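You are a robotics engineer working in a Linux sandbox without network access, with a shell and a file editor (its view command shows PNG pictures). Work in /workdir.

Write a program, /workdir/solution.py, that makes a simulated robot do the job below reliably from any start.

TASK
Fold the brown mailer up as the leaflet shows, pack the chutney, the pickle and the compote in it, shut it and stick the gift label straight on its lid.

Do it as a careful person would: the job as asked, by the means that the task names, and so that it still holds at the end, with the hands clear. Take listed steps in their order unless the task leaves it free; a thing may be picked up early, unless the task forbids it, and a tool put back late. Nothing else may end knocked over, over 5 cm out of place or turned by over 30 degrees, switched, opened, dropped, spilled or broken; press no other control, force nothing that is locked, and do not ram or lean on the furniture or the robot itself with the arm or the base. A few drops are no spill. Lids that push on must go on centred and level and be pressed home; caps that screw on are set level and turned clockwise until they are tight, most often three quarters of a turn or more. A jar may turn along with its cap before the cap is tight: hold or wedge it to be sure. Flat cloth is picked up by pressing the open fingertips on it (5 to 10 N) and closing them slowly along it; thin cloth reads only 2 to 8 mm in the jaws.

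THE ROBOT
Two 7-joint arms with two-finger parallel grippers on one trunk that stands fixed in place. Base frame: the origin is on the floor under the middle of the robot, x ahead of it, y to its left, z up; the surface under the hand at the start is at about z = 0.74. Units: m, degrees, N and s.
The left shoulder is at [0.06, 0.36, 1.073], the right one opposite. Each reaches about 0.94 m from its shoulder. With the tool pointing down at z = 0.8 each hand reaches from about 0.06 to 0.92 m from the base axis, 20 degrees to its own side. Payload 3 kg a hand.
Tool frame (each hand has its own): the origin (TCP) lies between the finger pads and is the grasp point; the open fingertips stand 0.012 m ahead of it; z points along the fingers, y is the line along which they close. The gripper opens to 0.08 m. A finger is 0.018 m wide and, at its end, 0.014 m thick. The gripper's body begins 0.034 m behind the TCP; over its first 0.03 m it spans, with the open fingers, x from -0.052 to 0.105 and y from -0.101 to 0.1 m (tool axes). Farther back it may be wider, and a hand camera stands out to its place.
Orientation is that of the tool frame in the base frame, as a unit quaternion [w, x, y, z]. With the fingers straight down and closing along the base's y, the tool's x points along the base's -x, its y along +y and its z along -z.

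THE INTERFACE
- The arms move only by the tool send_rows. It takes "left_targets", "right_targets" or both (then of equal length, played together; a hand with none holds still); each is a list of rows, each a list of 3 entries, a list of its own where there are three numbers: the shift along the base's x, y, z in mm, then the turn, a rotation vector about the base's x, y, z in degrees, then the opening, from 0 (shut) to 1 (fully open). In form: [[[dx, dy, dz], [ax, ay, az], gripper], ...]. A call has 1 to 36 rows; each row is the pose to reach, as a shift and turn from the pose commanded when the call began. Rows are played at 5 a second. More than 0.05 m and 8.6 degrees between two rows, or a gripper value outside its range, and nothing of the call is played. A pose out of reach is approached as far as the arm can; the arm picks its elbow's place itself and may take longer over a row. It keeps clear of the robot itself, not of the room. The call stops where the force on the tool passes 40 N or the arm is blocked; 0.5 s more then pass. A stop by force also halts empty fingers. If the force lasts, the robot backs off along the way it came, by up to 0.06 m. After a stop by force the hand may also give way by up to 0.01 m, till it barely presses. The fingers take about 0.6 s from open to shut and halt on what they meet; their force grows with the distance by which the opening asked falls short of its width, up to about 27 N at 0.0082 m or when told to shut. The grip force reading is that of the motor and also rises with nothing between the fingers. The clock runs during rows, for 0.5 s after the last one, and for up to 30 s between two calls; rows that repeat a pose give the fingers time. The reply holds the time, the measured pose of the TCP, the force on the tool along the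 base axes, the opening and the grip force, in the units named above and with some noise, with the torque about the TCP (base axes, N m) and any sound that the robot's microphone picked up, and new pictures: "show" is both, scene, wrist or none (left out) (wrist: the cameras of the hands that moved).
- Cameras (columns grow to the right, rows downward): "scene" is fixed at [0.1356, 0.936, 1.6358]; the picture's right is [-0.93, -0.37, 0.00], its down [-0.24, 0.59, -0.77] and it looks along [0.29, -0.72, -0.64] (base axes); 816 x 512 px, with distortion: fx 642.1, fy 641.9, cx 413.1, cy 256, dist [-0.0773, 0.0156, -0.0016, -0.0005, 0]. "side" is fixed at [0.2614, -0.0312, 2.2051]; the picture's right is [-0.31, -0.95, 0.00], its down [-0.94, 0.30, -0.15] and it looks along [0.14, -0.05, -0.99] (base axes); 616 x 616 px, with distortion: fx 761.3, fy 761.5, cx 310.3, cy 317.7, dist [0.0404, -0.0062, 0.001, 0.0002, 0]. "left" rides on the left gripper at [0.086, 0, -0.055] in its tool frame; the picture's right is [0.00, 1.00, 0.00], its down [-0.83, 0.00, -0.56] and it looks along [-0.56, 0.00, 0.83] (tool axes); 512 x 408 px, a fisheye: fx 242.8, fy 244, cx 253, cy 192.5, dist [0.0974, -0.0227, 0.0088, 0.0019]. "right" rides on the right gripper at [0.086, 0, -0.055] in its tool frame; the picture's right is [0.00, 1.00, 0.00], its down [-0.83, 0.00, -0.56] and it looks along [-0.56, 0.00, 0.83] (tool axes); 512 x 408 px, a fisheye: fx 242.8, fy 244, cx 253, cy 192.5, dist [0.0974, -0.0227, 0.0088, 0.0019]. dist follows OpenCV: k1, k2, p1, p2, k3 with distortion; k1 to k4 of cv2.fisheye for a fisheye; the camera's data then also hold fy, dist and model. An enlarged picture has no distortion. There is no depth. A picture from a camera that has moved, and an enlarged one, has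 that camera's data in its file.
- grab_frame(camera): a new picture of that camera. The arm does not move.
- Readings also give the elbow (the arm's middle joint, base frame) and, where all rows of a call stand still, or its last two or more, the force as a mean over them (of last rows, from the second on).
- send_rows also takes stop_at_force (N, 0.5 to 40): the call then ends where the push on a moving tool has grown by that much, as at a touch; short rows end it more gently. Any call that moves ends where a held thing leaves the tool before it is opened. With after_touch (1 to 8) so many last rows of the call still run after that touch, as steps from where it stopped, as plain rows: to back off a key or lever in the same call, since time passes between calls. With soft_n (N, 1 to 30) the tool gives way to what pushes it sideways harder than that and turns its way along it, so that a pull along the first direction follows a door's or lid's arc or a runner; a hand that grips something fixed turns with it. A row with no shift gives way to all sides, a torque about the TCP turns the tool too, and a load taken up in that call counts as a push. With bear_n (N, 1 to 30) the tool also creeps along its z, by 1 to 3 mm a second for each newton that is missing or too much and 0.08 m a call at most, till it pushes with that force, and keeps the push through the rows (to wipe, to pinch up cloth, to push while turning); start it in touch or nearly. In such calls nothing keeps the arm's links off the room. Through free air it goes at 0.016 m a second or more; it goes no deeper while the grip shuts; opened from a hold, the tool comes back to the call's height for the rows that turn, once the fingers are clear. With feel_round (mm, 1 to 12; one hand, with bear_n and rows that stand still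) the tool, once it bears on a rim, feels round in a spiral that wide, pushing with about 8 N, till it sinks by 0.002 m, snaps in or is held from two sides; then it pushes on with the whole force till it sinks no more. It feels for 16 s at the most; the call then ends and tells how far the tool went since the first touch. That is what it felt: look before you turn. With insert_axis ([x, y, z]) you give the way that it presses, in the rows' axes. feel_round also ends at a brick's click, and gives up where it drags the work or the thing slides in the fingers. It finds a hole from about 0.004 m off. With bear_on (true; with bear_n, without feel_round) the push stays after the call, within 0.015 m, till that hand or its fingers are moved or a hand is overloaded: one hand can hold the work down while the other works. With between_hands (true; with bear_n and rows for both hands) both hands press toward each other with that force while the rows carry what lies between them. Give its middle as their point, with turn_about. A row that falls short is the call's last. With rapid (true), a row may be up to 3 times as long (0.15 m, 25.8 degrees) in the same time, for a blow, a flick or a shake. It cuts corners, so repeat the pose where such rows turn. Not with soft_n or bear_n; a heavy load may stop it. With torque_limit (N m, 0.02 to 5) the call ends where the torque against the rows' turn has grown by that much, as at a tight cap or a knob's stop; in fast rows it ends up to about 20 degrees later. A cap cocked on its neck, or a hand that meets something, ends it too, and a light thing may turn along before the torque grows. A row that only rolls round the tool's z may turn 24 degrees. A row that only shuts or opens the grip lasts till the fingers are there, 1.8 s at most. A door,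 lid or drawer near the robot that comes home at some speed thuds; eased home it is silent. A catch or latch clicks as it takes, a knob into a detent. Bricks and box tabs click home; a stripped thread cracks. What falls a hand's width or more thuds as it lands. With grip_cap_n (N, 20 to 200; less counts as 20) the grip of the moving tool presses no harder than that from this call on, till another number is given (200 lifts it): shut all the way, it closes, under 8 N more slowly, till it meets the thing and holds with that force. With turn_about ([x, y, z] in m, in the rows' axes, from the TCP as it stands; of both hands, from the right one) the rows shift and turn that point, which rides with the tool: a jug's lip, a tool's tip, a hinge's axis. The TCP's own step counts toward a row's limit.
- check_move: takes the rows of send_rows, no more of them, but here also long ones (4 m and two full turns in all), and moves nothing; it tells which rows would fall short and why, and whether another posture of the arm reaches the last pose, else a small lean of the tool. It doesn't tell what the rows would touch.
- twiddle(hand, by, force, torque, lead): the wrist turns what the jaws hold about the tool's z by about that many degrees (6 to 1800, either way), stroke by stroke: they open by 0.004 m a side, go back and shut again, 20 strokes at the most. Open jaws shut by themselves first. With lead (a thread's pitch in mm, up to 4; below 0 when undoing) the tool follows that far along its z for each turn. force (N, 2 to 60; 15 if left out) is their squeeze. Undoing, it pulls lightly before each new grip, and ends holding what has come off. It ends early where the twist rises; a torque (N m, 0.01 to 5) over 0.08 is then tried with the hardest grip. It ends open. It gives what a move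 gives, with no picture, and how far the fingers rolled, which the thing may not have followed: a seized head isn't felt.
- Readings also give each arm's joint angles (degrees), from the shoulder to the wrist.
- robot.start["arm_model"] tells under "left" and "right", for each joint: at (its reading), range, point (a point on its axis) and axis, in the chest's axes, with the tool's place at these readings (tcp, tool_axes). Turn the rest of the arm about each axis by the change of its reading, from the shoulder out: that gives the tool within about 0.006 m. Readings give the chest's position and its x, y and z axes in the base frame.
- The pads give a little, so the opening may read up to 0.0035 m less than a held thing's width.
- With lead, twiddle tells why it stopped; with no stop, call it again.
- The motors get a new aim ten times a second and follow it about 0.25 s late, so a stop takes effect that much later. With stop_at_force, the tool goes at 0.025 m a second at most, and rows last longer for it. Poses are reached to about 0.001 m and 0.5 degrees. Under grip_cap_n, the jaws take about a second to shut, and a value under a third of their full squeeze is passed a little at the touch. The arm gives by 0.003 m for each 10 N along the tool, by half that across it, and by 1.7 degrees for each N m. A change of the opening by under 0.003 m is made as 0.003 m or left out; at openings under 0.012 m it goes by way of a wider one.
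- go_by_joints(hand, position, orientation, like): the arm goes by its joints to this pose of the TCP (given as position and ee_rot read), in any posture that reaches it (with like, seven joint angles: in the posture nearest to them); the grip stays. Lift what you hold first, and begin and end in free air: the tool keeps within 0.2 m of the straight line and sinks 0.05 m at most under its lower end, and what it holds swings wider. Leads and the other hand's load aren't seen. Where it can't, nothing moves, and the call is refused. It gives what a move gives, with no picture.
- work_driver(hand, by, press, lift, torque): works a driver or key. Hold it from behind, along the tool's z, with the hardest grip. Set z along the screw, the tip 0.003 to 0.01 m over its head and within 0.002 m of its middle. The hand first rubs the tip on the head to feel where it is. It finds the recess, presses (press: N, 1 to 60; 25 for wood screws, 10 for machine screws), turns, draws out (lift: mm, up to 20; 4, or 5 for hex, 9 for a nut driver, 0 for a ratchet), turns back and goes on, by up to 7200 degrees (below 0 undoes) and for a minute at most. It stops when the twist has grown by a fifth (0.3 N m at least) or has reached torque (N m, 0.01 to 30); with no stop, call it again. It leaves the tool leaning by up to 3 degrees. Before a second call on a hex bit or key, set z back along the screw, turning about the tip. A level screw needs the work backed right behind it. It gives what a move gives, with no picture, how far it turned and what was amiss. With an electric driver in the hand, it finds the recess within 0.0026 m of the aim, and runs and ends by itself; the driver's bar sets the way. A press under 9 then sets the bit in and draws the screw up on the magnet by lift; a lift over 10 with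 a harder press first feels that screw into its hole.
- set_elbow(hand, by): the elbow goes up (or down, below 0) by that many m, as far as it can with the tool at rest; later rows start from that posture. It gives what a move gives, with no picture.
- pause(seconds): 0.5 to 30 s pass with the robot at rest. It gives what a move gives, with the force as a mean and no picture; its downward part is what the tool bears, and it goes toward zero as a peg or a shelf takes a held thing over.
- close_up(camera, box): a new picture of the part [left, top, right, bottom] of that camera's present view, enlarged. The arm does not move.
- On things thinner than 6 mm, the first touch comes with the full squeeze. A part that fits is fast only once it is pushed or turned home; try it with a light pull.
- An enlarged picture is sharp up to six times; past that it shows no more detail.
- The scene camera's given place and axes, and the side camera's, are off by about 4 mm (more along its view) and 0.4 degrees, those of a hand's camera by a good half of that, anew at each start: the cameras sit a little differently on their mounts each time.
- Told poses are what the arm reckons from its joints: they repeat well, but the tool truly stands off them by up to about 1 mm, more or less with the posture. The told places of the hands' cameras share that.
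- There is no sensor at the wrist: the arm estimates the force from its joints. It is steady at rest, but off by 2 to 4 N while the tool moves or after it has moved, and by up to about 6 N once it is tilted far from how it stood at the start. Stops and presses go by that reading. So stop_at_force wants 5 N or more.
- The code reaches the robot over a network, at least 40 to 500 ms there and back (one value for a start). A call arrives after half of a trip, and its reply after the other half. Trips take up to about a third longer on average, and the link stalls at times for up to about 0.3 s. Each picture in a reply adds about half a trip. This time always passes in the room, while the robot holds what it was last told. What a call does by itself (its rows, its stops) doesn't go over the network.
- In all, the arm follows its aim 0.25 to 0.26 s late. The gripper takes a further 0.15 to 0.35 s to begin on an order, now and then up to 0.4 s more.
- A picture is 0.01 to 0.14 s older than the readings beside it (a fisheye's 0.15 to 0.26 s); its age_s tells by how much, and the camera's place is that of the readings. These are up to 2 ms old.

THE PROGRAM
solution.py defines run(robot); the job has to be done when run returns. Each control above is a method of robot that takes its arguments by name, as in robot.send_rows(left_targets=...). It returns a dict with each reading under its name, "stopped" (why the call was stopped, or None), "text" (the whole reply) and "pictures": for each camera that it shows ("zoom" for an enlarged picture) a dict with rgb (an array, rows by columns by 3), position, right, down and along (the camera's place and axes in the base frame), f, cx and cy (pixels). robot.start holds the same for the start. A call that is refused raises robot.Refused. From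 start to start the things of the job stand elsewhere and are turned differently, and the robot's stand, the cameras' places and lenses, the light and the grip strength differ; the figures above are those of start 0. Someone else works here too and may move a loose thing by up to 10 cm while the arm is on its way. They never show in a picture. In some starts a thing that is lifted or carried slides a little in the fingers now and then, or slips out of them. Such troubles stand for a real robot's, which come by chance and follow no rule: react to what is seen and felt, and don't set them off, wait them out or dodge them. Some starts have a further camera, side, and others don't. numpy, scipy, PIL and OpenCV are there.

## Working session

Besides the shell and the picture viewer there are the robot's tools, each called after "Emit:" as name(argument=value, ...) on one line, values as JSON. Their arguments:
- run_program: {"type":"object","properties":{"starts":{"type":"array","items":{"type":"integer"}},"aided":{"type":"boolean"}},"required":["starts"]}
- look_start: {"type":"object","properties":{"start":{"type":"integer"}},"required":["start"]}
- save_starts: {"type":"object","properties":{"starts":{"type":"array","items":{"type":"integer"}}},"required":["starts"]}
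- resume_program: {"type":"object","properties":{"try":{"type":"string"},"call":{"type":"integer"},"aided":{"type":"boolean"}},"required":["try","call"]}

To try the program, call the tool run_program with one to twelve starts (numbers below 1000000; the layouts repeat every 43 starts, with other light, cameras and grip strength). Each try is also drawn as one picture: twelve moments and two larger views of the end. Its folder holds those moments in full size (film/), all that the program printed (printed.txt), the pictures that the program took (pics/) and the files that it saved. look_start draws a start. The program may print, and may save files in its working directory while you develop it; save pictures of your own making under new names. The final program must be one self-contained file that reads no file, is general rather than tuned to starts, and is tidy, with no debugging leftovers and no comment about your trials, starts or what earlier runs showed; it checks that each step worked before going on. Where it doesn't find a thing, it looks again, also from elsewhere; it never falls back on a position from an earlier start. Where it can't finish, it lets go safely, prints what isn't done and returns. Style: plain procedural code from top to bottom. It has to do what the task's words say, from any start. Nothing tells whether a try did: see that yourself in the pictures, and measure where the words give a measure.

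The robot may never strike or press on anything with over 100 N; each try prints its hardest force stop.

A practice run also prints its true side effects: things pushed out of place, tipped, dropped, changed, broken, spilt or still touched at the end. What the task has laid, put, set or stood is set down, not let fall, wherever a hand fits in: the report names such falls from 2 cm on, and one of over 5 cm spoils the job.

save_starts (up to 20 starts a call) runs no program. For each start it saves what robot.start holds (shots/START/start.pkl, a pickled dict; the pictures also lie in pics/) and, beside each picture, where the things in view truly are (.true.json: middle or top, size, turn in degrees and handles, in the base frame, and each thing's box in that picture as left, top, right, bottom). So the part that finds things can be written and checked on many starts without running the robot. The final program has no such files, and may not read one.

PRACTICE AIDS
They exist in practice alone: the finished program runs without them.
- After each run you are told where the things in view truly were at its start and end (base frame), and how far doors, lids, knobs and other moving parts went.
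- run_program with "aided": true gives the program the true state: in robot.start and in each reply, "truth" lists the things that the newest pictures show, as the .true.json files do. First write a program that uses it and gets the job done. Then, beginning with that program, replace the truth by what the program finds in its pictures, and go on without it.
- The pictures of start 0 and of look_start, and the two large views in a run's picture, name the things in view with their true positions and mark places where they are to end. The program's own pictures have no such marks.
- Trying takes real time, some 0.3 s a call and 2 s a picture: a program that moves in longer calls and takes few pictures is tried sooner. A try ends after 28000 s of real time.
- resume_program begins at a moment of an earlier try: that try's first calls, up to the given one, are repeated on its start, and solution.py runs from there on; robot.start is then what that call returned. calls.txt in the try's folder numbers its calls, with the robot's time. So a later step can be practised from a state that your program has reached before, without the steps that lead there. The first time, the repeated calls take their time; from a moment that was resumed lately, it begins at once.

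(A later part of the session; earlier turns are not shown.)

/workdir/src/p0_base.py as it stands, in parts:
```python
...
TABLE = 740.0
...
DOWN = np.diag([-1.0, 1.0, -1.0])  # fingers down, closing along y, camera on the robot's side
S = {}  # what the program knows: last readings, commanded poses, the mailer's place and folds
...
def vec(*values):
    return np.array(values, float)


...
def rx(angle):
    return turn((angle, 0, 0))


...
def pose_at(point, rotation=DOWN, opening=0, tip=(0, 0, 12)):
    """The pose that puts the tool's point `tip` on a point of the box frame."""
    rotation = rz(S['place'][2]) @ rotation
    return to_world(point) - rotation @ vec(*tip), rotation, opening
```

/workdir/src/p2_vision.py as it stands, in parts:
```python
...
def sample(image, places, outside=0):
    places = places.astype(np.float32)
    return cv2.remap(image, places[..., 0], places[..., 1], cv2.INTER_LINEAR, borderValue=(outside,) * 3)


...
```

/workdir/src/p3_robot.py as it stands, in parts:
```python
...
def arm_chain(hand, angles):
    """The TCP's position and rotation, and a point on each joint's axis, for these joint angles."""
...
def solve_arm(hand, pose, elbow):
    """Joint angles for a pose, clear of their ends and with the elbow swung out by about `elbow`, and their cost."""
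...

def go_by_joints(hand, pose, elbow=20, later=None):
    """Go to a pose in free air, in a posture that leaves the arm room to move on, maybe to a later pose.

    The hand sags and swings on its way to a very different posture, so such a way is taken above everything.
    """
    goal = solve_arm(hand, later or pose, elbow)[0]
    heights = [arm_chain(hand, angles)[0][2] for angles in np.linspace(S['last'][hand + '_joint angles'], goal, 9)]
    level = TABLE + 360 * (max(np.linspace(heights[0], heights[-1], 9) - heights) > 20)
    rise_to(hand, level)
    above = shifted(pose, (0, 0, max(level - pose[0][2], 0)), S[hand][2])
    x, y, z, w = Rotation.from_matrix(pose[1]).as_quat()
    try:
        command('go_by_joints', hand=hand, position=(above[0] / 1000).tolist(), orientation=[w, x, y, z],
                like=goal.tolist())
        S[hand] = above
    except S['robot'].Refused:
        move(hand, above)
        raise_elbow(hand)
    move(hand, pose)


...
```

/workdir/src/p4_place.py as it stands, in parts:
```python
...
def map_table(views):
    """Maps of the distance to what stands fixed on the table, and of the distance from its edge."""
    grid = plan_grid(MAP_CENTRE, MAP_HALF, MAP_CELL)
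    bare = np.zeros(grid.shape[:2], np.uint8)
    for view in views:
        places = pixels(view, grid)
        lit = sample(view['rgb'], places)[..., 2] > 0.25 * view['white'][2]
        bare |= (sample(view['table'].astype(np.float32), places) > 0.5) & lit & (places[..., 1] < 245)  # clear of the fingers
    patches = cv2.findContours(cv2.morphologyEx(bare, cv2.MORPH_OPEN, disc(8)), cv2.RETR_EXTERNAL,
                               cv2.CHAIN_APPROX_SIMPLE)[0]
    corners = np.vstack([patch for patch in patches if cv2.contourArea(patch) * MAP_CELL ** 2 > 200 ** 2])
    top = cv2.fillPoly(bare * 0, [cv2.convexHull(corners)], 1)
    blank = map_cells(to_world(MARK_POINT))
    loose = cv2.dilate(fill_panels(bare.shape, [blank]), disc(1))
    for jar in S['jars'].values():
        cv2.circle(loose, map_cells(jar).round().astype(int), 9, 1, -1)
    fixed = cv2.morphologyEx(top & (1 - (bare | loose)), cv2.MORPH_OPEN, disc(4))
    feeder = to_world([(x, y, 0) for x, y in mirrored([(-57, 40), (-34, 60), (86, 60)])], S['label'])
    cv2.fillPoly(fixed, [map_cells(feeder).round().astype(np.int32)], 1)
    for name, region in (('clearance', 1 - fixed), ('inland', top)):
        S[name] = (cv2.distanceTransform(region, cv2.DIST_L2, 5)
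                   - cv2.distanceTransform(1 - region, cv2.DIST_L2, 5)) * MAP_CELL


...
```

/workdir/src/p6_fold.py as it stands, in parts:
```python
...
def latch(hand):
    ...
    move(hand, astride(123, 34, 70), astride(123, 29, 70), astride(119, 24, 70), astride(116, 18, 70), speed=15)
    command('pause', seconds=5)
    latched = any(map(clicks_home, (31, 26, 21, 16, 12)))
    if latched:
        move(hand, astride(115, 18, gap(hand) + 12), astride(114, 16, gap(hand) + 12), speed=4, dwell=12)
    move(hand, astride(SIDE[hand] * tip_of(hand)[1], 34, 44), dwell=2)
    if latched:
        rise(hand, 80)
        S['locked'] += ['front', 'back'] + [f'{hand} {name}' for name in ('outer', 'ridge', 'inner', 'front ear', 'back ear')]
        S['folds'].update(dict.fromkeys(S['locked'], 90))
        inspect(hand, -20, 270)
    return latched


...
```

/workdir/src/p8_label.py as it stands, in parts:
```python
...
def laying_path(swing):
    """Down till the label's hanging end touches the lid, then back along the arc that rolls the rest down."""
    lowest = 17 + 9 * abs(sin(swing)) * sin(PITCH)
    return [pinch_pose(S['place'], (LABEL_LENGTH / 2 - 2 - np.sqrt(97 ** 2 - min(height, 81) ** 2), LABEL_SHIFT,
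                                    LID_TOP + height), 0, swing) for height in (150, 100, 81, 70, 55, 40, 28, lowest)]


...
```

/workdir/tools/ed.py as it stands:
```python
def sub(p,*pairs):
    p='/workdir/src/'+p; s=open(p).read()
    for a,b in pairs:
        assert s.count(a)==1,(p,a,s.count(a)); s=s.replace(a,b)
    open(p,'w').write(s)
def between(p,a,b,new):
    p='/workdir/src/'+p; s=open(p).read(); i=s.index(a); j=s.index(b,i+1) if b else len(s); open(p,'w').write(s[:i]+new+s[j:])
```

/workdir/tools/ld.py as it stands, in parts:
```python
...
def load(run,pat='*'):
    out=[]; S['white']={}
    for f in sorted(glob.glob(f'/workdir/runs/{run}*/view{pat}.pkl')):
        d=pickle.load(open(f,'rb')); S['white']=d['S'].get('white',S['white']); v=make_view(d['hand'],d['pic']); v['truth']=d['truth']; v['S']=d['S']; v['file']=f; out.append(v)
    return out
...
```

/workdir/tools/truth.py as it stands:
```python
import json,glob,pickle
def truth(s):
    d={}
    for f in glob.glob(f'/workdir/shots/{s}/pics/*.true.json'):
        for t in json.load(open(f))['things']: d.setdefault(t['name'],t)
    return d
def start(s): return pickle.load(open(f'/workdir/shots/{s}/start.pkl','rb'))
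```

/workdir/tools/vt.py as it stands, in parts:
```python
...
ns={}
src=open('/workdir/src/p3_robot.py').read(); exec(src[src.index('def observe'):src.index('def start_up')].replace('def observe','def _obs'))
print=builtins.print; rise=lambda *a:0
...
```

```bash
cd /workdir && cat src/p1_model.py src/p2_vision.py src/p2b_things.py; cat tools/sum.sh
```

```text
# ---------------------------------------------------------------- the mailer's panels

def mirrored(half):
    return half + [(x, -y) for x, y in half[::-1]]


def cut_panels():
    """Each panel of the flat blank: parent, a point on its crease, outward direction, outline."""
    panels = {
        'base': (None, (0, 0), (1, 0), mirrored([(-66.5, 108.5), (66.5, 108.5)])),
        'back': ('base', (66.5, 0), (1, 0), mirrored([(66.5, 104.5), (135.5, 104.5)])),
        'front': ('base', (-66.5, 0), (-1, 0),
                  mirrored([(-124, 0), (-127.5, 8), (-135.5, 11.5), (-135.5, 104.5), (-66.5, 104.5)])),
        'lid': ('back', (135.5, 0), (1, 0), mirrored([(135.5, 97), (265.5, 97)])),
        'tuck': ('lid', (265.5, 0), (1, 0),
                 mirrored([(265.5, 92), (307, 92), (317, 89.3), (324.3, 82), (327, 72)])),
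    }
    ear = [(70.5, 105), (132, 105), (131.5, 141.5), (117, 167), (70.5, 167)]
    inner = [(64, 184.3), (60.8, 251), (47, 251), (47, 253.5), (22, 253.5), (22, 251)]
    wing = [(258.5, 97), (237, 156.5), (193, 156.5), (164, 138.5), (151, 126.5), (144, 117), (139.5, 106),
            (138.5, 97)]
    for hand, side in SIDE.items():
        for name, parent, crease, outline in (
                ('back ear', 'back', 105, ear),
                ('front ear', 'front', 105, [(-x, y) for x, y in ear]),
                ('outer', 'base', 108.5, [(67.5, 108.5), (67.5, 177.5), (-67.5, 177.5), (-67.5, 108.5)]),
                ('ridge', hand + ' outer', 177.5, [(64, 177.5), (64, 184.3), (-64, 184.3), (-64, 177.5)]),
                ('inner', hand + ' ridge', 184.3, inner + [(-x, y) for x, y in inner[::-1]]),
                ('wing', 'lid', 97, wing)):
            panels[hand + ' ' + name] = (parent, (0, side * crease), (0, side),
                                         [(x, side * y) for x, y in outline])
    return panels


def outline_marks(panels):
    """Points every few mm round each panel: panel number, place and direction of the edge."""
    marks = []
    for number, panel in enumerate(panels.values()):
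        corners = np.array(panel[3], float)
        for a, b in zip(corners, np.roll(corners, -1, 0)):
            length = np.linalg.norm(b - a)
            count = int(np.ceil(length / 4))
            marks += [(number, *(a + (b - a) * (i + 0.5) / count), *(b - a) / length) for i in range(count)]
    marks = np.array(marks)
    return marks[:, 0].astype(int), np.pad(marks[:, 1:3], ((0, 0), (0, 1))), np.pad(marks[:, 3:], ((0, 0), (0, 1)))


PANELS = cut_panels()
MARK_PANEL, MARK_POINT, MARK_DIRECTION = outline_marks(PANELS)


def panel_frames(folds):
    """Rotations and shifts that take each panel from the flat blank to its folded place."""
    frames = {None: (np.eye(3), np.zeros(3))}
    for name, (parent, crease, outward, _) in PANELS.items():
        rotation, shift = frames[parent]
        bend = turn(vec(outward[1], -outward[0], 0) * folds[name])
        pivot = vec(*crease, 1.5)
        frames[name] = rotation @ bend, shift + rotation @ (pivot - bend @ pivot)
    return [np.array([frames[name][i] for name in PANELS]) for i in (0, 1)]


def folded(points, panel, place, folds):
    """Where points of the flat blank, each on the panel of that number, are in the world."""
    rotations, shifts = panel_frames(folds)
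    return to_world(np.einsum('nij,nj->ni', rotations[panel], points) + shifts[panel], place)


# ---------------------------------------------------------------- seeing the mailer

def make_view(hand, picture):
    """A hand camera's picture with its pixels sorted into card (+1), table or floor (-1) and the rest (0)."""
    rgb = picture['rgb'].astype(np.float32) + 4
    shell = rgb[385:400, 200:300].mean((0, 1))  # the hand's white shell gives the camera's colour cast
    white = S['white'].setdefault(hand, shell)
    red, green, blue = np.log(cv2.GaussianBlur(rgb, (0, 0), 0.8) / white).transpose(2, 0, 1)
    warmth, yellowness = red - blue, 2 * green - red - blue
    card, floor = (warmth > 0.22) & (yellowness > 0.02), (warmth > 0.22) & (yellowness < -0.02)
    table = warmth < -0.12
    return {'hand': hand, 'rgb': rgb, 'white': white, 'brownness': warmth + 2 * yellowness, 'table': table,
            'kind': card.astype(np.float32) - (table | floor), 'lens': picture,
            'at': np.array(picture['position']) * 1000,
            'axes': np.array([picture['right'], picture['down'], picture['along']]).T}


def pixels(view, points, mount=None):
    """Fisheye projection; `mount` is the camera's shift and turn off its told place."""
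    mount = S['mount'][view['hand']] if mount is None else mount
    lens = view['lens']
    x, y, z = np.moveaxis(((points - view['at']) @ view['axes'] - mount[:3]) @ turn(mount[3:]), -1, 0)
    radius = np.hypot(x, y) + 1e-9
    angle = np.minimum(np.arctan2(radius, z), 1.7)
    scale = angle * np.polyval([*lens['dist'][::-1], 1], angle ** 2) / radius
    return np.stack([lens['cx'] + lens['f'] * x * scale, lens['cy'] + lens['fy'] * y * scale], -1)


def sample(image, places, outside=0):
    places = places.astype(np.float32)
    return cv2.remap(image, places[..., 0], places[..., 1], cv2.INTER_LINEAR, borderValue=(outside,) * 3)


def fill_panels(shape, outlines):
    """Mask of the panels, given the projected marks of one or more of their faces."""
    mask = np.zeros(shape, np.uint8)
    for outline in outlines:
        for number in range(len(PANELS)):
            cv2.fillPoly(mask, [np.round(outline[MARK_PANEL == number] * 16).astype(np.int32)], 1, shift=4)
    return mask


def model_mask(view, place, folds):
    faces = [pixels(view, folded(MARK_POINT + (0, 0, z), MARK_PANEL, place, folds)) for z in (0, 1.5, 3)]
    return fill_panels(view['kind'].shape, faces), faces


def find_edges(view, place, folds, reach):
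    """Match the model's silhouette with the card's edges within `reach` pixels of it.

    Gives the blank's points, their panels, the edge normals, the pixels found, and how many
    silhouette points lay in clear view.
    """
    mask, (lower, middle, upper) = model_mask(view, place, folds)
    ahead = pixels(view, folded(MARK_POINT + MARK_DIRECTION + (0, 0, 1.5), MARK_PANEL, place, folds)) - middle
    normal = ahead[:, ::-1] * (1, -1) / (np.linalg.norm(ahead, axis=1, keepdims=True) + 1e-9)
    normal = np.vstack([normal, -normal])
    mark = np.tile(np.arange(len(middle)), 2)
    on_top = ((upper - lower)[mark] * normal).sum(1) > 0
    start = np.where(on_top[:, None], upper[mark], lower[mark])

    def profile(image, offsets, outside=0):
        return sample(image, start[:, None] + normal[:, None] * offsets[..., None], outside)

    free = profile(mask.astype(np.float32), vec(2, 3.5, 5), 1).max(1) < 0.3
    mark, on_top, start, normal = mark[free], on_top[free], start[free], normal[free]
    if len(mark) == 0:
        return np.zeros((0, 3)), mark, normal, start, 0
    offsets = np.arange(-reach, reach + 0.1, 0.5)
    inside, outside = (profile(view['kind'], offsets + d) for d in (-2.5, 2.5))
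    drop = profile(view['brownness'], offsets - 1) - profile(view['brownness'], offsets + 1)
    score = np.where((inside > 0.7) & (outside < 0.1), drop * (1 - 0.3 * abs(offsets) / reach), 0)
    rough = offsets[score.argmax(1)]
    # The background's share of each pixel, which the card's shading doesn't change, gives the edge finely.
    colours = profile(view['rgb'], rough[:, None] + np.arange(-3.75, 4, 0.5), 1)
    card = colours[:, :3].mean(1, keepdims=True)
    foreign = colours - card * (colours * card).sum(2, keepdims=True) / (card ** 2).sum(2, keepdims=True)
    ground = foreign[:, -3:].mean(1, keepdims=True)
    share = (foreign[:, 3:-3] * ground).sum(2) / np.maximum((ground ** 2).sum(2), 1)
    found = start + normal * (rough + 2.5 - 0.5 * share.clip(-0.2, 1.2).sum(1))[:, None]
    good = score.max(1) > 0.12
    in_view = good | (abs(profile(view['kind'], vec(-3, 3))) > 0.7).all(1)
    points = MARK_POINT[mark] + np.outer(on_top, (0, 0, 3))
    return points[good], MARK_PANEL[mark][good], normal[good], found[good], in_view.sum()


def fit_mailer(views, slack, calibrate=False):
    """Fit the mailer's place, the folds named in `slack` (name: spread) and maybe the camera mounts.

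    Gives the place, the folds, the mounts, the number of edge points that agree and their share.
    """
    names = list(slack)
    first = np.r_[S['place'], [S['folds'][name] for name in names], np.zeros(12 * calibrate)]
    spread = np.r_[3, 3, 1.5, list(slack.values()), ([2.5] * 3 + [0.3] * 3) * 2 * calibrate]

    def unpack(values):
        mounts = dict(zip(HANDS, values[-12:].reshape(2, 6))) if calibrate else S['mount']
        return values[:3], {**S['folds'], **dict(zip(names, values[3:]))}, mounts

    def misses(values):
        place, folds, mounts = unpack(values)
        return np.concatenate([((pixels(view, folded(points, panel, place, folds), mounts[view['hand']]) - found)
                                * normal).sum(1) for view, (points, panel, normal, found, _) in zip(views, edges)])

    values = first.copy()
    for reach in (12, 7, 4, 3):
        place, folds, S['mount'] = unpack(values.copy())
        edges = [find_edges(view, place, folds, reach) for view in views]
        for softness in (reach / 2, reach / 4, reach / 5):
            miss = misses(values)
            slope = np.array([misses(values + step) - miss for step in np.eye(len(values)) * 0.01]).T / 0.01
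            weight = 0.3 / (1 + (miss / softness) ** 2) ** 2
            values = values - np.linalg.solve(slope.T * weight @ slope + np.diag(spread ** -2.0),
                                              slope.T @ (weight * miss) + (values - first) / spread ** 2)
    agree = (abs(misses(values)) < 1.5).sum()
    return (*unpack(values), agree, agree / max(sum(edge[4] for edge in edges), 1))


def scan_fold(views, name):
    """The angle of one fold at which the model covers most card and least background."""
    def cover(angle):
        return sum((model_mask(view, S['place'], {**S['folds'], name: angle})[0] * view['kind']).sum()
                   for view in views) - 40 * abs(angle - S['folds'][name]) ** 0.5

    return max(np.r_[S['folds'][name], 0:100:9], key=cover)


def plan_grid(centre, half, cell):
    """World points of a square grid on the table; rows run along x and columns along y."""
    steps = np.arange(-half, half + 1e-6, cell)
    x, y = np.meshgrid(centre[0] + steps, centre[1] + steps, indexing='ij')
    return np.stack([x, y, np.full_like(x, TABLE)], -1)


def search_mailer(views, reach, swing):
    """The place within `reach` mm and `swing` degrees where the mailer's shadow on the table fits best."""
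    cell, half = 4, 440
    x, y, yaw = S['place']
    grid = plan_grid((x, y), half + reach, cell)
    seen = [sample(view['kind'], pixels(view, grid)) for view in views]
    best = (-np.inf,)
    for trial in yaw + np.arange(-swing, swing + 1, 3):
        marks = folded(MARK_POINT, MARK_PANEL, (x, y, trial), S['folds'])
        score = 0
        for view, image in zip(views, seen):
            height = view['at'][2] - TABLE
            stretch = height / np.maximum(view['at'][2] - marks[:, 2:], 0.3 * height)
            shadow = view['at'][:2] + (marks - view['at'])[:, :2] * stretch - (x, y)
            mask = fill_panels((2 * half // cell + 1,) * 2, [(shadow[:, ::-1] + half) / cell]).astype(np.float32)
            score = score + cv2.matchTemplate(image, mask - cv2.blur(mask, (11, 11)), cv2.TM_CCORR)
        row, column = np.unravel_index(score.argmax(), score.shape)
        best = max(best, (score.max(), x + row * cell - reach, y + column * cell - reach, trial))
    return vec(*best[1:])


# ---------------------------------------------------------------- seeing the other things

JARS = ('chutney', 'pickle', 'compote')
JAR_HEIGHT, JAR_RADIUS = 45, 26
LABEL_HEIGHT, LABEL_LENGTH, LABEL_WIDTH = 75, 114, 76


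def disc(radius):
    return cv2.getStructuringElement(cv2.MORPH_ELLIPSE, (2 * int(radius) + 1,) * 2)


def white_patches(view, grid, cell, area):
    """White outlines of about this area on a level grid, and the grid's log colours as shares of white."""
    red, green, blue = np.log(sample(view['rgb'], pixels(view, grid), 4) / view['white']).transpose(2, 0, 1)
    whiteness = cv2.morphologyEx(np.minimum(red + 0.1, 2 * blue - red), cv2.MORPH_CLOSE, disc(3 / cell))
    outlines = [outline for level in (-0.5, -0.7, -0.3, -0.9, -0.1, 0.1, -1.1, 0.3) for outline in
                cv2.findContours((whiteness > level).astype(np.uint8), cv2.RETR_LIST, cv2.CHAIN_APPROX_NONE)[0]
                if abs(cv2.contourArea(outline) * cell ** 2 / area - 1) < 0.4]
    return outlines, red, green, blue


def find_jars(view, centre=(600, 100), half=600, cell=2, height=JAR_HEIGHT):
    """(x, y, hue) of each jar top: a white disc in a coloured ring. Hue 0 is red, 60 yellow."""
    grid = plan_grid(centre, half, cell) + (0, 0, height)
    outlines, red, green, blue = white_patches(view, grid, cell, 1050)
    directions = along(np.arange(0, 360, 10)).T / cell
    jars = []
    for outline in outlines:
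        middle, axes, _ = cv2.fitEllipse(outline)
        place = grid[0, 0, :2] + vec(*middle[::-1]) * cell
        if min(axes) < 0.85 * max(axes) or any(np.linalg.norm(jar[:2] - place) < JAR_RADIUS for jar in jars):
            continue
        top, ring, rim = (np.array([sample(colour, (middle + directions * radius)[None])[0]
                                    for colour in (red, green, blue)]) for radius in (12, 18, 22))
        if (rim[0] - rim[2] > 0.4).mean() > 0.7 and np.median(top[2]) - np.median(rim[2]) > 0.6:
            r, g, b = np.exp(np.median(ring, 1) - np.median(top, 1))
            jars.append(vec(*place, np.degrees(np.arctan2(3 ** 0.5 * (g - b), 2 * r - g - b))))
    return jars


def find_label(view, centre=(600, -100), half=600, cell=2, height=LABEL_HEIGHT):
    """(x, y, yaw) of a white rectangle of the label's size on a darker ground, or None."""
    grid = plan_grid(centre, half, cell) + (0, 0, height)
    outlines, _, _, blue = white_patches(view, grid, cell, LABEL_LENGTH * LABEL_WIDTH)
    for outline in outlines:
        body = cv2.morphologyEx(cv2.fillPoly(np.zeros(blue.shape, np.uint8), [outline], 1), cv2.MORPH_OPEN,
                                disc(12 / cell))
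        if not body.any() or body.sum() > body[1:-1, 1:-1].sum():
            continue
        (column, row), sides, angle = cv2.minAreaRect(cv2.findNonZero(body))
        around = cv2.dilate(body, disc(14 / cell)) > cv2.dilate(body, disc(6 / cell))
        if (abs(np.sort(sides) * cell - (LABEL_WIDTH, LABEL_LENGTH)).max() < 9
                and np.median(blue[body > 0]) - np.median(blue[around]) > 0.6):
            yaw = (-angle + (90 if sides[0] > sides[1] else 0) + 90) % 180 - 90
            return vec(*(grid[0, 0, :2] + vec(row, column) * cell), yaw)
    return None


#!/bin/bash
# sum.sh run: events and end results per start
for d in /workdir/runs/$1_*; do echo "=== $(basename $d) lowfits $(grep -c '^   fit' $d/log.txt) latches $(grep -c '] latch' $d/log.txt) holds $(grep -c '] hold_both' $d/log.txt) picks $(grep -c '] pick_jar' $d/log.txt)"; awk '/STOP|SHORT|REFUSED|Error|SOUND/&&!/click/{print; p=1; next} /^== STAGE/{next} p&&/^\[/{print "      -> " $3,$4; p=0}' $d/log.txt | sed 's/out of reach, approached as far as the arm can://; s/the force on the tool passed its limit//; s/(the readings.*//; s/; the commanded.*//; s/stopped in //; s/ (1 is at the shoulder)//; s/the held thing left the tool/LEFT/; s/go_by_joints it found.*//; s/ hand)/)/; s/  */ /g' | cut -c1-110 | tr '\n' ' '; echo; echo "$(grep 'jars_in_box' $d/log.txt | tail -1 | sed 's/.*sw \[[^]]*\]//; s/  */ /g') $(grep 'label_on_lid' $d/log.txt | tail -1 | sed 's/.*sw \[[^]]*\]//; s/  */ /g')"; done
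```

```bash
cd /workdir && grep -n -B6 -A14 'STOP' runs/119_start204/log.txt | cut -c1-230 | head -80; cat tools/ld.py; ls runs | tail -14
```

```text
59-[251 384s] roll_in left True | [-0.9  0.5 -0.9] lo=37/90 lr=0/13 li=55/140 rbe=91/94 ri=24 rw=0/-4 | F [-1.  1.  7.] [-0.  1. 17.] sw [16, -16]
60-  SOUND 258 heard: click, click
61-[264 422s] observe ['left'] 150 0.99 | [-0.3 -0.5 -0.7] rfe=92/89 ri=24 rw=0/-3 | F [-1. -0.  0.] [ 0.  3. 18.] sw [38, -16]
62-[264 422s] latch left True | [-0.3 -0.5 -0.7] rfe=92/89 ri=24 rw=0/-3 | F [-1. -0.  0.] [ 0.  3. 18.] sw [38, -16]
63-== STAGE 5 fold_right after call 268
64-[270 431s] observe ['right'] 242 0.98 | [ 0.9 -0.4 -0.2] rfe=92/86 ri=23 rw=0/-3 | F [-0. -2.  0.] [ 0.  0. -1.] sw [38, -4]
65:  STOP 271 stopped (left hand): the force on the tool passed its limit at 40 N (the readings are from after the
66:  STOP 273 stopped in row 3 (left hand): the force on the tool passed its limit at 45 N (the readings are from 
67-    mv 274 l[ 97.7 246.6 157. ] g79.9 F[ 0. -0.  0.] rbe=86 rfe=86 ri=22 rw=-3
68-   fit 4 0.02 [424.4  41.2   4.9]
69-[285 454s] observe ['right'] 242 0.93 | [-0.3 -0.8  0.1] rbe=92/86 ri=24 rw=0/-3 | F [-2. -1. 14.] [0. 1. 1.] sw [10, -4]
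70-[288 457s] observe ['right'] 253 0.97 | [ 0.5 -0.2 -0.1] rbe=92/86 ri=23 rw=0/-3 | F [-0. -1. -0.] [1. 1. 0.] sw [3, -4]
71-[296 467s] observe ['right'] 250 0.97 | [ 0.9 -0.3 -0.2] ri=23 rw=0/-3 | F [ 1. -1. 14.] [0. 1. 1.] sw [47, -4]
72-[296 467s] hold_left_ridge  | [ 0.9 -0.3 -0.2] ri=23 rw=0/-3 | F [ 1. -1. 14.] [0. 1. 1.] sw [47, -4]
73-[300 476s] bend_flap right  | [ 1.  -0.6 -0. ] rbe=92/86 rfe=92/86 ri=23/71 | F [-1.  0. 13.] [1. 1. 0.] sw [47, 0]
74-[303 478s] observe ['right'] right inner 223 0.97 | [ 1.2 -0.1 -0. ] ri=74/71 rw=0/-3 | F [-1. -1. 13.] [1. 1. 2.] sw [47, -5]
75-[303 478s] hold_left_ridge  | [ 1.2 -0.1 -0. ] ri=74/71 rw=0/-3 | F [-1. -1. 13.] [1. 1. 2.] sw [47, -5]
76-[309 489s] raise_side_wall right  | [ 1.  -0.2 -0. ] rfe=92/89 ro=0/37 ri=74/56 rw=0/-3 | F [-0. -0. 12.] [2. 1. 1.] sw [47, 0]
77-[312 492s] observe ['right'] right outer 139 0.87 | [1.1 0.1 0.4] ro=36 ri=55 | F [-0. -0. 11.] [ 1.  1. -0.] sw [47, 4]
78-[312 492s] hold_left_ridge  | [1.1 0.1 0.4] ro=36 ri=55 | F [-0. -0. 11.] [ 1.  1. -0.] sw [47, 4]
79-[316 501s] roll_in right True | [ 0.9 -2.   0.4] ro=36/90 rr=0/12 ri=55/140 | F [-1.  1. 13.] [1. 2. 6.] sw [47, 15]
80-  SOUND 323 heard: click, click
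--
97-[401 636s] observe ['right'] 174 0.96 | [ 1.5 -0.9  0.2] lr=90/87 rr=90/87 rw=0/-3 | F [ 1.  0. -1.] [ 0. -0.  0.] sw [-3, 39]
98-[405 643s] set_jar_down (np.float64(0.36630281954057353), 0) True | [ 1.2 -0.5  0.2] lr=90/87 | F [-0. -0.  1.] [0. 1. 1.] sw [-3, 39] chut[28.  0. 25.] pick[-24.  30.  25.] comp[107. 446.  22.]
99-[409 646s] jars_in_box 2 | [ 1.1 -0.5  0.3] lr=90/87 rr=90/87 rw=0/-3 | F [-2.  0. -0.] [-0. -0.  2.] sw [-2, 39] chut[28.  0. 25.] pick[-24.  29.  25.] comp[105. 447.  22.]
100-[412 651s] push_jar (-24, -18) (-24, 15)  | [ 1.2 -0.5  0.2] lr=90/87 rr=90/87 | F [-0. -0.  0.] [0. 0. 1.] sw [-3, 39] chut[28.  0. 25.] pick[-24.  55.  25.] comp[107. 446.  22.]
101-[416 654s] jars_in_box 2 | [ 1.1 -0.5  0.3] lr=90/87 rr=90/87 rw=0/-3 | F [-1. -1. -0.] [0. 1. 1.] sw [-3, 39] chut[28.  0. 25.] pick[-24.  54.  25.] comp[105. 447.  22.]
102-[423 664s] pick_jar compote 0 | [ 1.5 -0.9  0.2] rr=90/87 rw=0/-3 | F [-1. -0. -1.] [-0.  0.  0.] sw [-10, 39] chut[28. -0. 25.] pick[-24.  54.  25.] comp[107. 446.  38.]
103:  STOP 424 stopped in row 6 (left hand): the held thing left the tool; the commanded pose is now the measured o
104-    mv 425 l[  1.7 326.   44.6] g0.0 F[-0.  0. -0.] lr=87 rr=87 rw=-3
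105-[425 666s] carry_jar compote (np.float64(0.6606843989688714), 0) False | [ 1.5 -0.9  0.2] lr=90/87 rr=90/87 rw=0/-3 | F [-0.  0. -0.] [-0.  1.  0.] sw [-6, 39] chut[28. -0. 25.] pick[-24.  54.  25.] comp[ 46. 377.  22.]
106-[436 680s] pick_jar compote 0 | [ 1.5 -0.9  0.2] lr=90/87 rr=90/87 rw=0/-3 | F [ 0. -0. -2.] [0. 1. 1.] sw [-9, 39] chut[28. -0. 25.] pick[-24.  54.  25.] comp[ 47. 376.  38.]
107-[437 682s] carry_jar compote (np.float64(0.6606843989688714), 0) True | [ 1.5 -0.9  0.2] lr=90/87 rr=90/87 rw=0/-3 | F [-1. -1. -1.] [0. 1. 1.] sw [-5, 39] chut[28. -0. 25.] pick[-24.  54.  25.] comp[-30. 288.  38.]
108-[439 683s] observe ['right'] 168 0.96 | [ 1.9 -0.8  0.1] lr=90/87 rr=90/87 rw=0/-3 | F [-1. -1. -1.] [0. 0. 1.] sw [-5, 39]
109-[443 691s] set_jar_down (np.float64(0.6606843989688714), 0) True | [ 1.6 -0.6  0.3] rr=90/87 | F [-1. -1. -1.] [1. 1. 1.] sw [-10, 39] chut[28. -0. 25.] pick[-24.  54.  25.] comp[-23. -34.  25.]
110-[447 695s] jars_in_box 3 | [ 1.6 -0.5  0.3] lr=90/87 rr=90/87 rw=0/-3 | F [0. 0. 0.] [1. 0. 1.] sw [-7, 39] chut[28.  0. 25.] pick[-24.  54.  25.] comp[-23. -34.  25.]
111-== STAGE 7 shut after call 447
112-[451 699s] observe ('left', 'right') 391 0.97 | [ 1.3 -0.7  0.1] lr=90/87 rr=90/87 rw=0/-3 | F [-1. -0.  1.] [0. 1. 1.] sw [12, 39]
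113-[455 709s] hold_tuck_flap True | [ 1.1 -0.7  0.6] lr=90/87 rr=90/87 rw=0/-3 | F [-1.  2.  9.] [ 1. -0.  1.] sw [-21, 39]
114-[460 722s] clamp_wing right True | [ 0.6 -0.9 -0.2] rr=90/87 rw=0/172 | F [2. 1. 8.] [-2. -4.  3.] sw [-21, 15]
115-[468 740s] clamp_wing left True | [-1.4 -4.   0.2] lr=90/87 lw=0/172 rr=90/87 ri=90/93 rw=0/172 | F [2. 6. 1.] [ 1. -1. 12.] sw [18, 16]
116-[470 745s] release_wing left  | [-2.  -4.1  0.2] lr=90/87 lw=0/94 rr=90/87 ri=90/93 rw=0/172 | F [ 0. -0.  0.] [ 2.  0. 11.] sw [12, 16]
117-[476 759s] bend_tuck_flap True | [-2.9 -4.5 -0.4] T=0/113 lw=0/94 rr=90/87 ri=90/93 rw=0/172 | F [ 1. -3.  2.] [1. 3. 8.] sw [43, 16]
import sys,time,glob,pickle; sys.path.insert(0,'/workdir/tools')
from truth import truth,start
for f in sorted(glob.glob('/workdir/src/p[0-9]*.py')): exec(open(f).read())
OFFLINE=1; _mv=make_view; CW=choose_workplace
exec(open('/workdir/src/dbg.py').read()); make_view=_mv
def load(run,pat='*'):
    out=[]; S['white']={}
    for f in sorted(glob.glob(f'/workdir/runs/{run}*/view{pat}.pkl')):
        d=pickle.load(open(f,'rb')); S['white']=d['S'].get('white',S['white']); v=make_view(d['hand'],d['pic']); v['truth']=d['truth']; v['S']=d['S']; v['file']=f; out.append(v)
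    return out
def restore(v):
    import copy; S.update(copy.deepcopy(v['S'])); D['truth']=v['truth']
def draw(v,scale=2,place=None,folds=None):
    im=cv2.resize((v['rgb']-4).clip(0,255).astype(np.uint8)[:,:,::-1],None,fx=scale,fy=scale,interpolation=cv2.INTER_CUBIC)
    place=S['place'] if place is None else place; folds=folds or S['folds']
    for u in model_mask(v,place,folds)[1][2]: cv2.circle(im,tuple(((u+.5)*scale-.5).round().astype(int).tolist()),0,(0,0,255),-1)
    for u in find_edges(v,place,folds,4)[3]: cv2.circle(im,tuple(((u+.5)*scale-.5).round().astype(int).tolist()),1,(0,255,0),-1)
    return im
117_start148
118_start148
119_start181
119_start184
119_start186
119_start188
119_start194
119_start200
119_start201
119_start202
119_start203
119_start204
119_start205
119_start206
```

```bash
cd /workdir && ls runs/119_start204 | grep -v view | head -30; grep -n go_by_joints runs/119_start204/calls.txt | cut -c1-330
```

```text
calls.txt
end_scene.png
end_side.png
film
film.png
log.txt
pics
printed.txt
solution.py
stage0.pkl
stage1.pkl
stage2.pkl
stage3.pkl
stage4.pkl
stage5.pkl
stage6.pkl
stage7.pkl
stage8.pkl
220:220 332.7 s go_by_joints
267:267 428.3 s go_by_joints
271:271 435.1 s go_by_joints
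289:289 460.3 s go_by_joints
335:335 553.5 s go_by_joints
457:457 714.4 s go_by_joints
465:465 732.2 s go_by_joints
473:473 752.1 s go_by_joints
492:492 788.1 s go_by_joints
498:498 800.3 s go_by_joints
522:522 839.0 s go_by_joints
```

```bash
cd /workdir && cat > /tmp/t.py <<'E'
exec(open('tools/ld.py').read())
P=builtins.print
for f in sorted(glob.glob('runs/119_*/stage5.pkl')+glob.glob('runs/113_*/stage5.pkl')+glob.glob('runs/110_*/stage5.pkl')):
    d=pickle.load(open(f,'rb')); S.update(d['S'])
    S.setdefault('shoulder',{'left':vec(60,360),'right':vec(60,-360)})
    now=np.array(S['last']['left_joint angles'])
    goal=solve_arm('left',pose_at((0,107,80), rx(-12) @ DOWN, 80, (0, -30, -35)),25)[0]
    heights = [arm_chain('left', a)[0][2] for a in np.linspace(now, goal, 9)]
    P(f[5:18],S['place'].round(),now.round(),goal.round(),abs(goal-now)[:3].max().round(),round(max(np.linspace(heights[0], heights[-1], 9) - heights)))
E
python3 /tmp/t.py
```

```text
110_start0/st [465.  20.   4.] [ 30.  -8. -20. 160.  -6.  27.  18.] [-32.  35.  45. 144. -59.  14.  68.] 65.0 42
110_start1/st [467.  12.   4.] [ 28.  -6. -17. 159.  -4.  27.  16.] [-30.  35.  44. 143. -57.  15.  67.] 61.0 41
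110_start17/s [455. 127.   4.] [ -1.  -9.  -5. 162.  -1.  27.  -3.] [-49.  31.  46. 151. -55.  12.  50.] 51.0 37
110_start20/s [416. 195.   3.] [-68. -22.  59. 164.  36.  32. -40.] [-21.  15.  29. 160.  43.   7. -34.] 47.0 0
110_start23/s [467.  15.   3.] [ 46.  -8. -37. 159. -11.  28.  21.] [-31.  35.  45. 143. -57.  15.  67.] 81.0 46
110_start25/s [468.  32.   4.] [ 85. -34. -84. 155. -54.  44.  49.] [-34.  35.  45. 144. -57.  14.  65.] 129.0 30
110_start3/st [470.  27.   5.] [ 28.  -8. -19. 160.  -5.  28.  17.] [-33.  35.  45. 143. -58.  14.  67.] 64.0 42
110_start4/st [431.  -2.   4.] [ 40. -12. -27. 165. -13.  27.  27.] [-25.  32.  41. 147. -60.  10.  75.] 69.0 34
110_start40/s [442.  50.   5.] [ 48. -16. -47. 164. -24.  29.  27.] [-36.  32.  44. 149. -62.  11.  70.] 91.0 39
110_start5/st [456.  66.   3.] [ 121.   21. -109.  160.   38.   33.  -21.] [-41.  34.  46. 147. -59.  14.  62.] 162.0 116
110_start7/st [462.  16.   5.] [ 30.  -8. -19. 161.  -6.  27.  20.] [-32.  35.  45. 144. -60.  14.  71.] 64.0 42
110_start8/st [470.  22.   4.] [ 50.  -8. -42. 158. -10.  28.  18.] [-32.  35.  45. 143. -56.  15.  65.] 86.0 48
113_start131/ [435. 140.   5.] [ 13. -15. -24. 167. -13.  27.   4.] [-18.  17.  33. 158.  35.   4. -16.] 57.0 3
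113_start135/ [496. 183.   1.] [ 53.  -2. -66. 152.  -4.  29. -10.] [-55.  34.  47. 145. -45.  18.  32.] 113.0 59
113_start139/ [484. 140.   3.] [ 108.   11. -112.  156.   21.   30.  -20.] [-51.  34.  47. 147. -51.  16.  44.] 159.0 93
113_start140/ [493. 133.   4.] [ 41.  -6. -49. 156.  -9.  28.   3.] [-49.  34.  46. 146. -50.  16.  46.] 95.0 52
113_start142/ [471.  35.   4.] [ 67. -13. -62. 158. -23.  30.  27.] [-34.  35.  45. 144. -57.  14.  64.] 107.0 48
113_start144/ [465.  14.   4.] [ 28.  -7. -17. 159.  -5.  28.  18.] [-31.  35.  45. 143. -57.  14.  67.] 61.0 41
113_start147/ [470.  14.   4.] [ 29.  -6. -18. 158.  -4.  28.  16.] [-31.  35.  44. 143. -57.  15.  68.] 62.0 42
113_start148/ [466.  25.   4.] [ 149.    9. -136.  159.   13.   28.    2.] [-33.  35.  45. 144. -58.  14.  67.] 182.0 96
113_start150/ [471.  25.   3.] [ 29.  -6. -19. 158.  -5.  28.  15.] [-32.  35.  45. 143. -56.  15.  64.] 64.0 43
113_start153/ [475.  73.   5.] [ 18.  -8. -16. 160.  -5.  27.  10.] [-41.  34.  46. 146. -57.  14.  60.] 62.0 43
113_start155/ [465.  20.   4.] [ 74. -17. -69. 158. -31.  31.  34.] [-32.  35.  45. 143. -58.  14.  67.] 114.0 44
113_start156/ [467.  18.   4.] [ 30.  -7. -19. 159.  -5.  28.  17.] [-32.  35.  45. 143. -58.  14.  68.] 64.0 42
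119_start181/ [447.   4.   2.] [ 37. -10. -26. 162.  -9.  27.  21.] [-30.  35.  45. 144. -59.  14.  69.] 71.0 43
119_start184/ [464.  17.   3.] [ 32.  -8. -22. 160.  -6.  27.  19.] [-32.  35.  45. 143. -57.  14.  66.] 66.0 42
119_start186/ [491. 272.   2.] [-50.   2.  26. 149.  -2.  30. -20.] [-67.  33.  48. 146. -41.  20.  18.] 32.0 22
119_start188/ [376. -26.   5.] [ 82. -46. -75. 166. -63.  51.  66.] [ 12.  20.  31. 156.  36.  -3.  10.] 106.0 0
119_start194/ [451. 127.   3.] [ 131.   14. -132.  163.   23.   29.  -19.] [-52.  32.  48. 151. -57.  14.  51.] 183.0 103
119_start200/ [468.  31.   1.] [ 59. -10. -53. 158. -16.  28.  22.] [-33.  35.  45. 143. -54.  15.  60.] 98.0 49
119_start201/ [464.  20.   1.] [ 87. -36. -85. 155. -56.  45.  51.] [-32.  35.  45. 143. -55.  15.  62.] 129.0 28
119_start202/ [466.  16.   0.] [ 28.  -5. -18. 157.  -4.  28.  13.] [-31.  35.  44. 142. -53.  15.  60.] 62.0 42
119_start203/ [450.  57.   2.] [ 50. -14. -50. 162. -23.  29.  24.] [-40.  34.  46. 147. -60.  14.  63.] 96.0 47
119_start204/ [421.  38.   3.] [ 72. -40. -76. 164. -59.  46.  52.] [-26.  27.  37. 152. -51.   5.  63.] 113.0 13
119_start205/ [444. 168.   1.] [-123.   30.  102.  159.  -50.   39.   24.] [-60.  32.  49. 153. -56.  14.  43.] 64.0 0
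119_start206/ [453.   5.   2.] [ 33.  -9. -21. 161.  -7.  27.  20.] [-30.  35.  45. 144. -59.  14.  69.] 65.0 42
```

```bash
cd /workdir && cat > /tmp/e.py <<'E'
exec(open('tools/ed.py').read())
sub('p3_robot.py' if 'def go_by_joints' in open('src/p3_robot.py').read() else 'p0_base.py',
("""    goal = solve_arm(hand, later or pose, elbow)[0]
    heights = [arm_chain(hand, angles)[0][2] for angles in np.linspace(S['last'][hand + '_joint angles'], goal, 9)]
    level = TABLE + 360 * (max(np.linspace(heights[0], heights[-1], 9) - heights) > 20)
""","""    now, goal = S['last'][hand + '_joint angles'], solve_arm(hand, later or pose, elbow)[0]
    heights = [arm_chain(hand, angles)[0][2] for angles in np.linspace(now, goal, 9)]
    sag = max(np.linspace(heights[0], heights[-1], 9) - heights)
    level = TABLE + 360 * (sag > 20 or abs(goal - now)[:3].max() > 50)
"""))
sub('p8_label.py',("LABEL_LENGTH / 2 - 2 - np.sqrt","LABEL_LENGTH / 2 + 2 - np.sqrt"))
sub('p4_place.py',("""        bare |= (sample(view['table'].astype(np.float32), places) > 0.5) & lit & (places[..., 1] < 245)  # clear of the fingers
""","""        clear_of_fingers = places[..., 1] < 245
        bare |= (sample(view['table'].astype(np.float32), places) > 0.5) & lit & clear_of_fingers
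"""))
sub('p6_fold.py',("""        S['locked'] += ['front', 'back'] + [f'{hand} {name}' for name in ('outer', 'ridge', 'inner', 'front ear', 'back ear')]
""","""        S['locked'] += [f'{hand} {name}' for name in ('outer', 'ridge', 'inner', 'front ear', 'back ear')]
        S['locked'] += ['front', 'back']
"""))
E
python3 /tmp/e.py; ./mk.sh; awk 'length>120{print FILENAME":"FNR}' src/p*.py
```

```text
1733 ../solution.py
```

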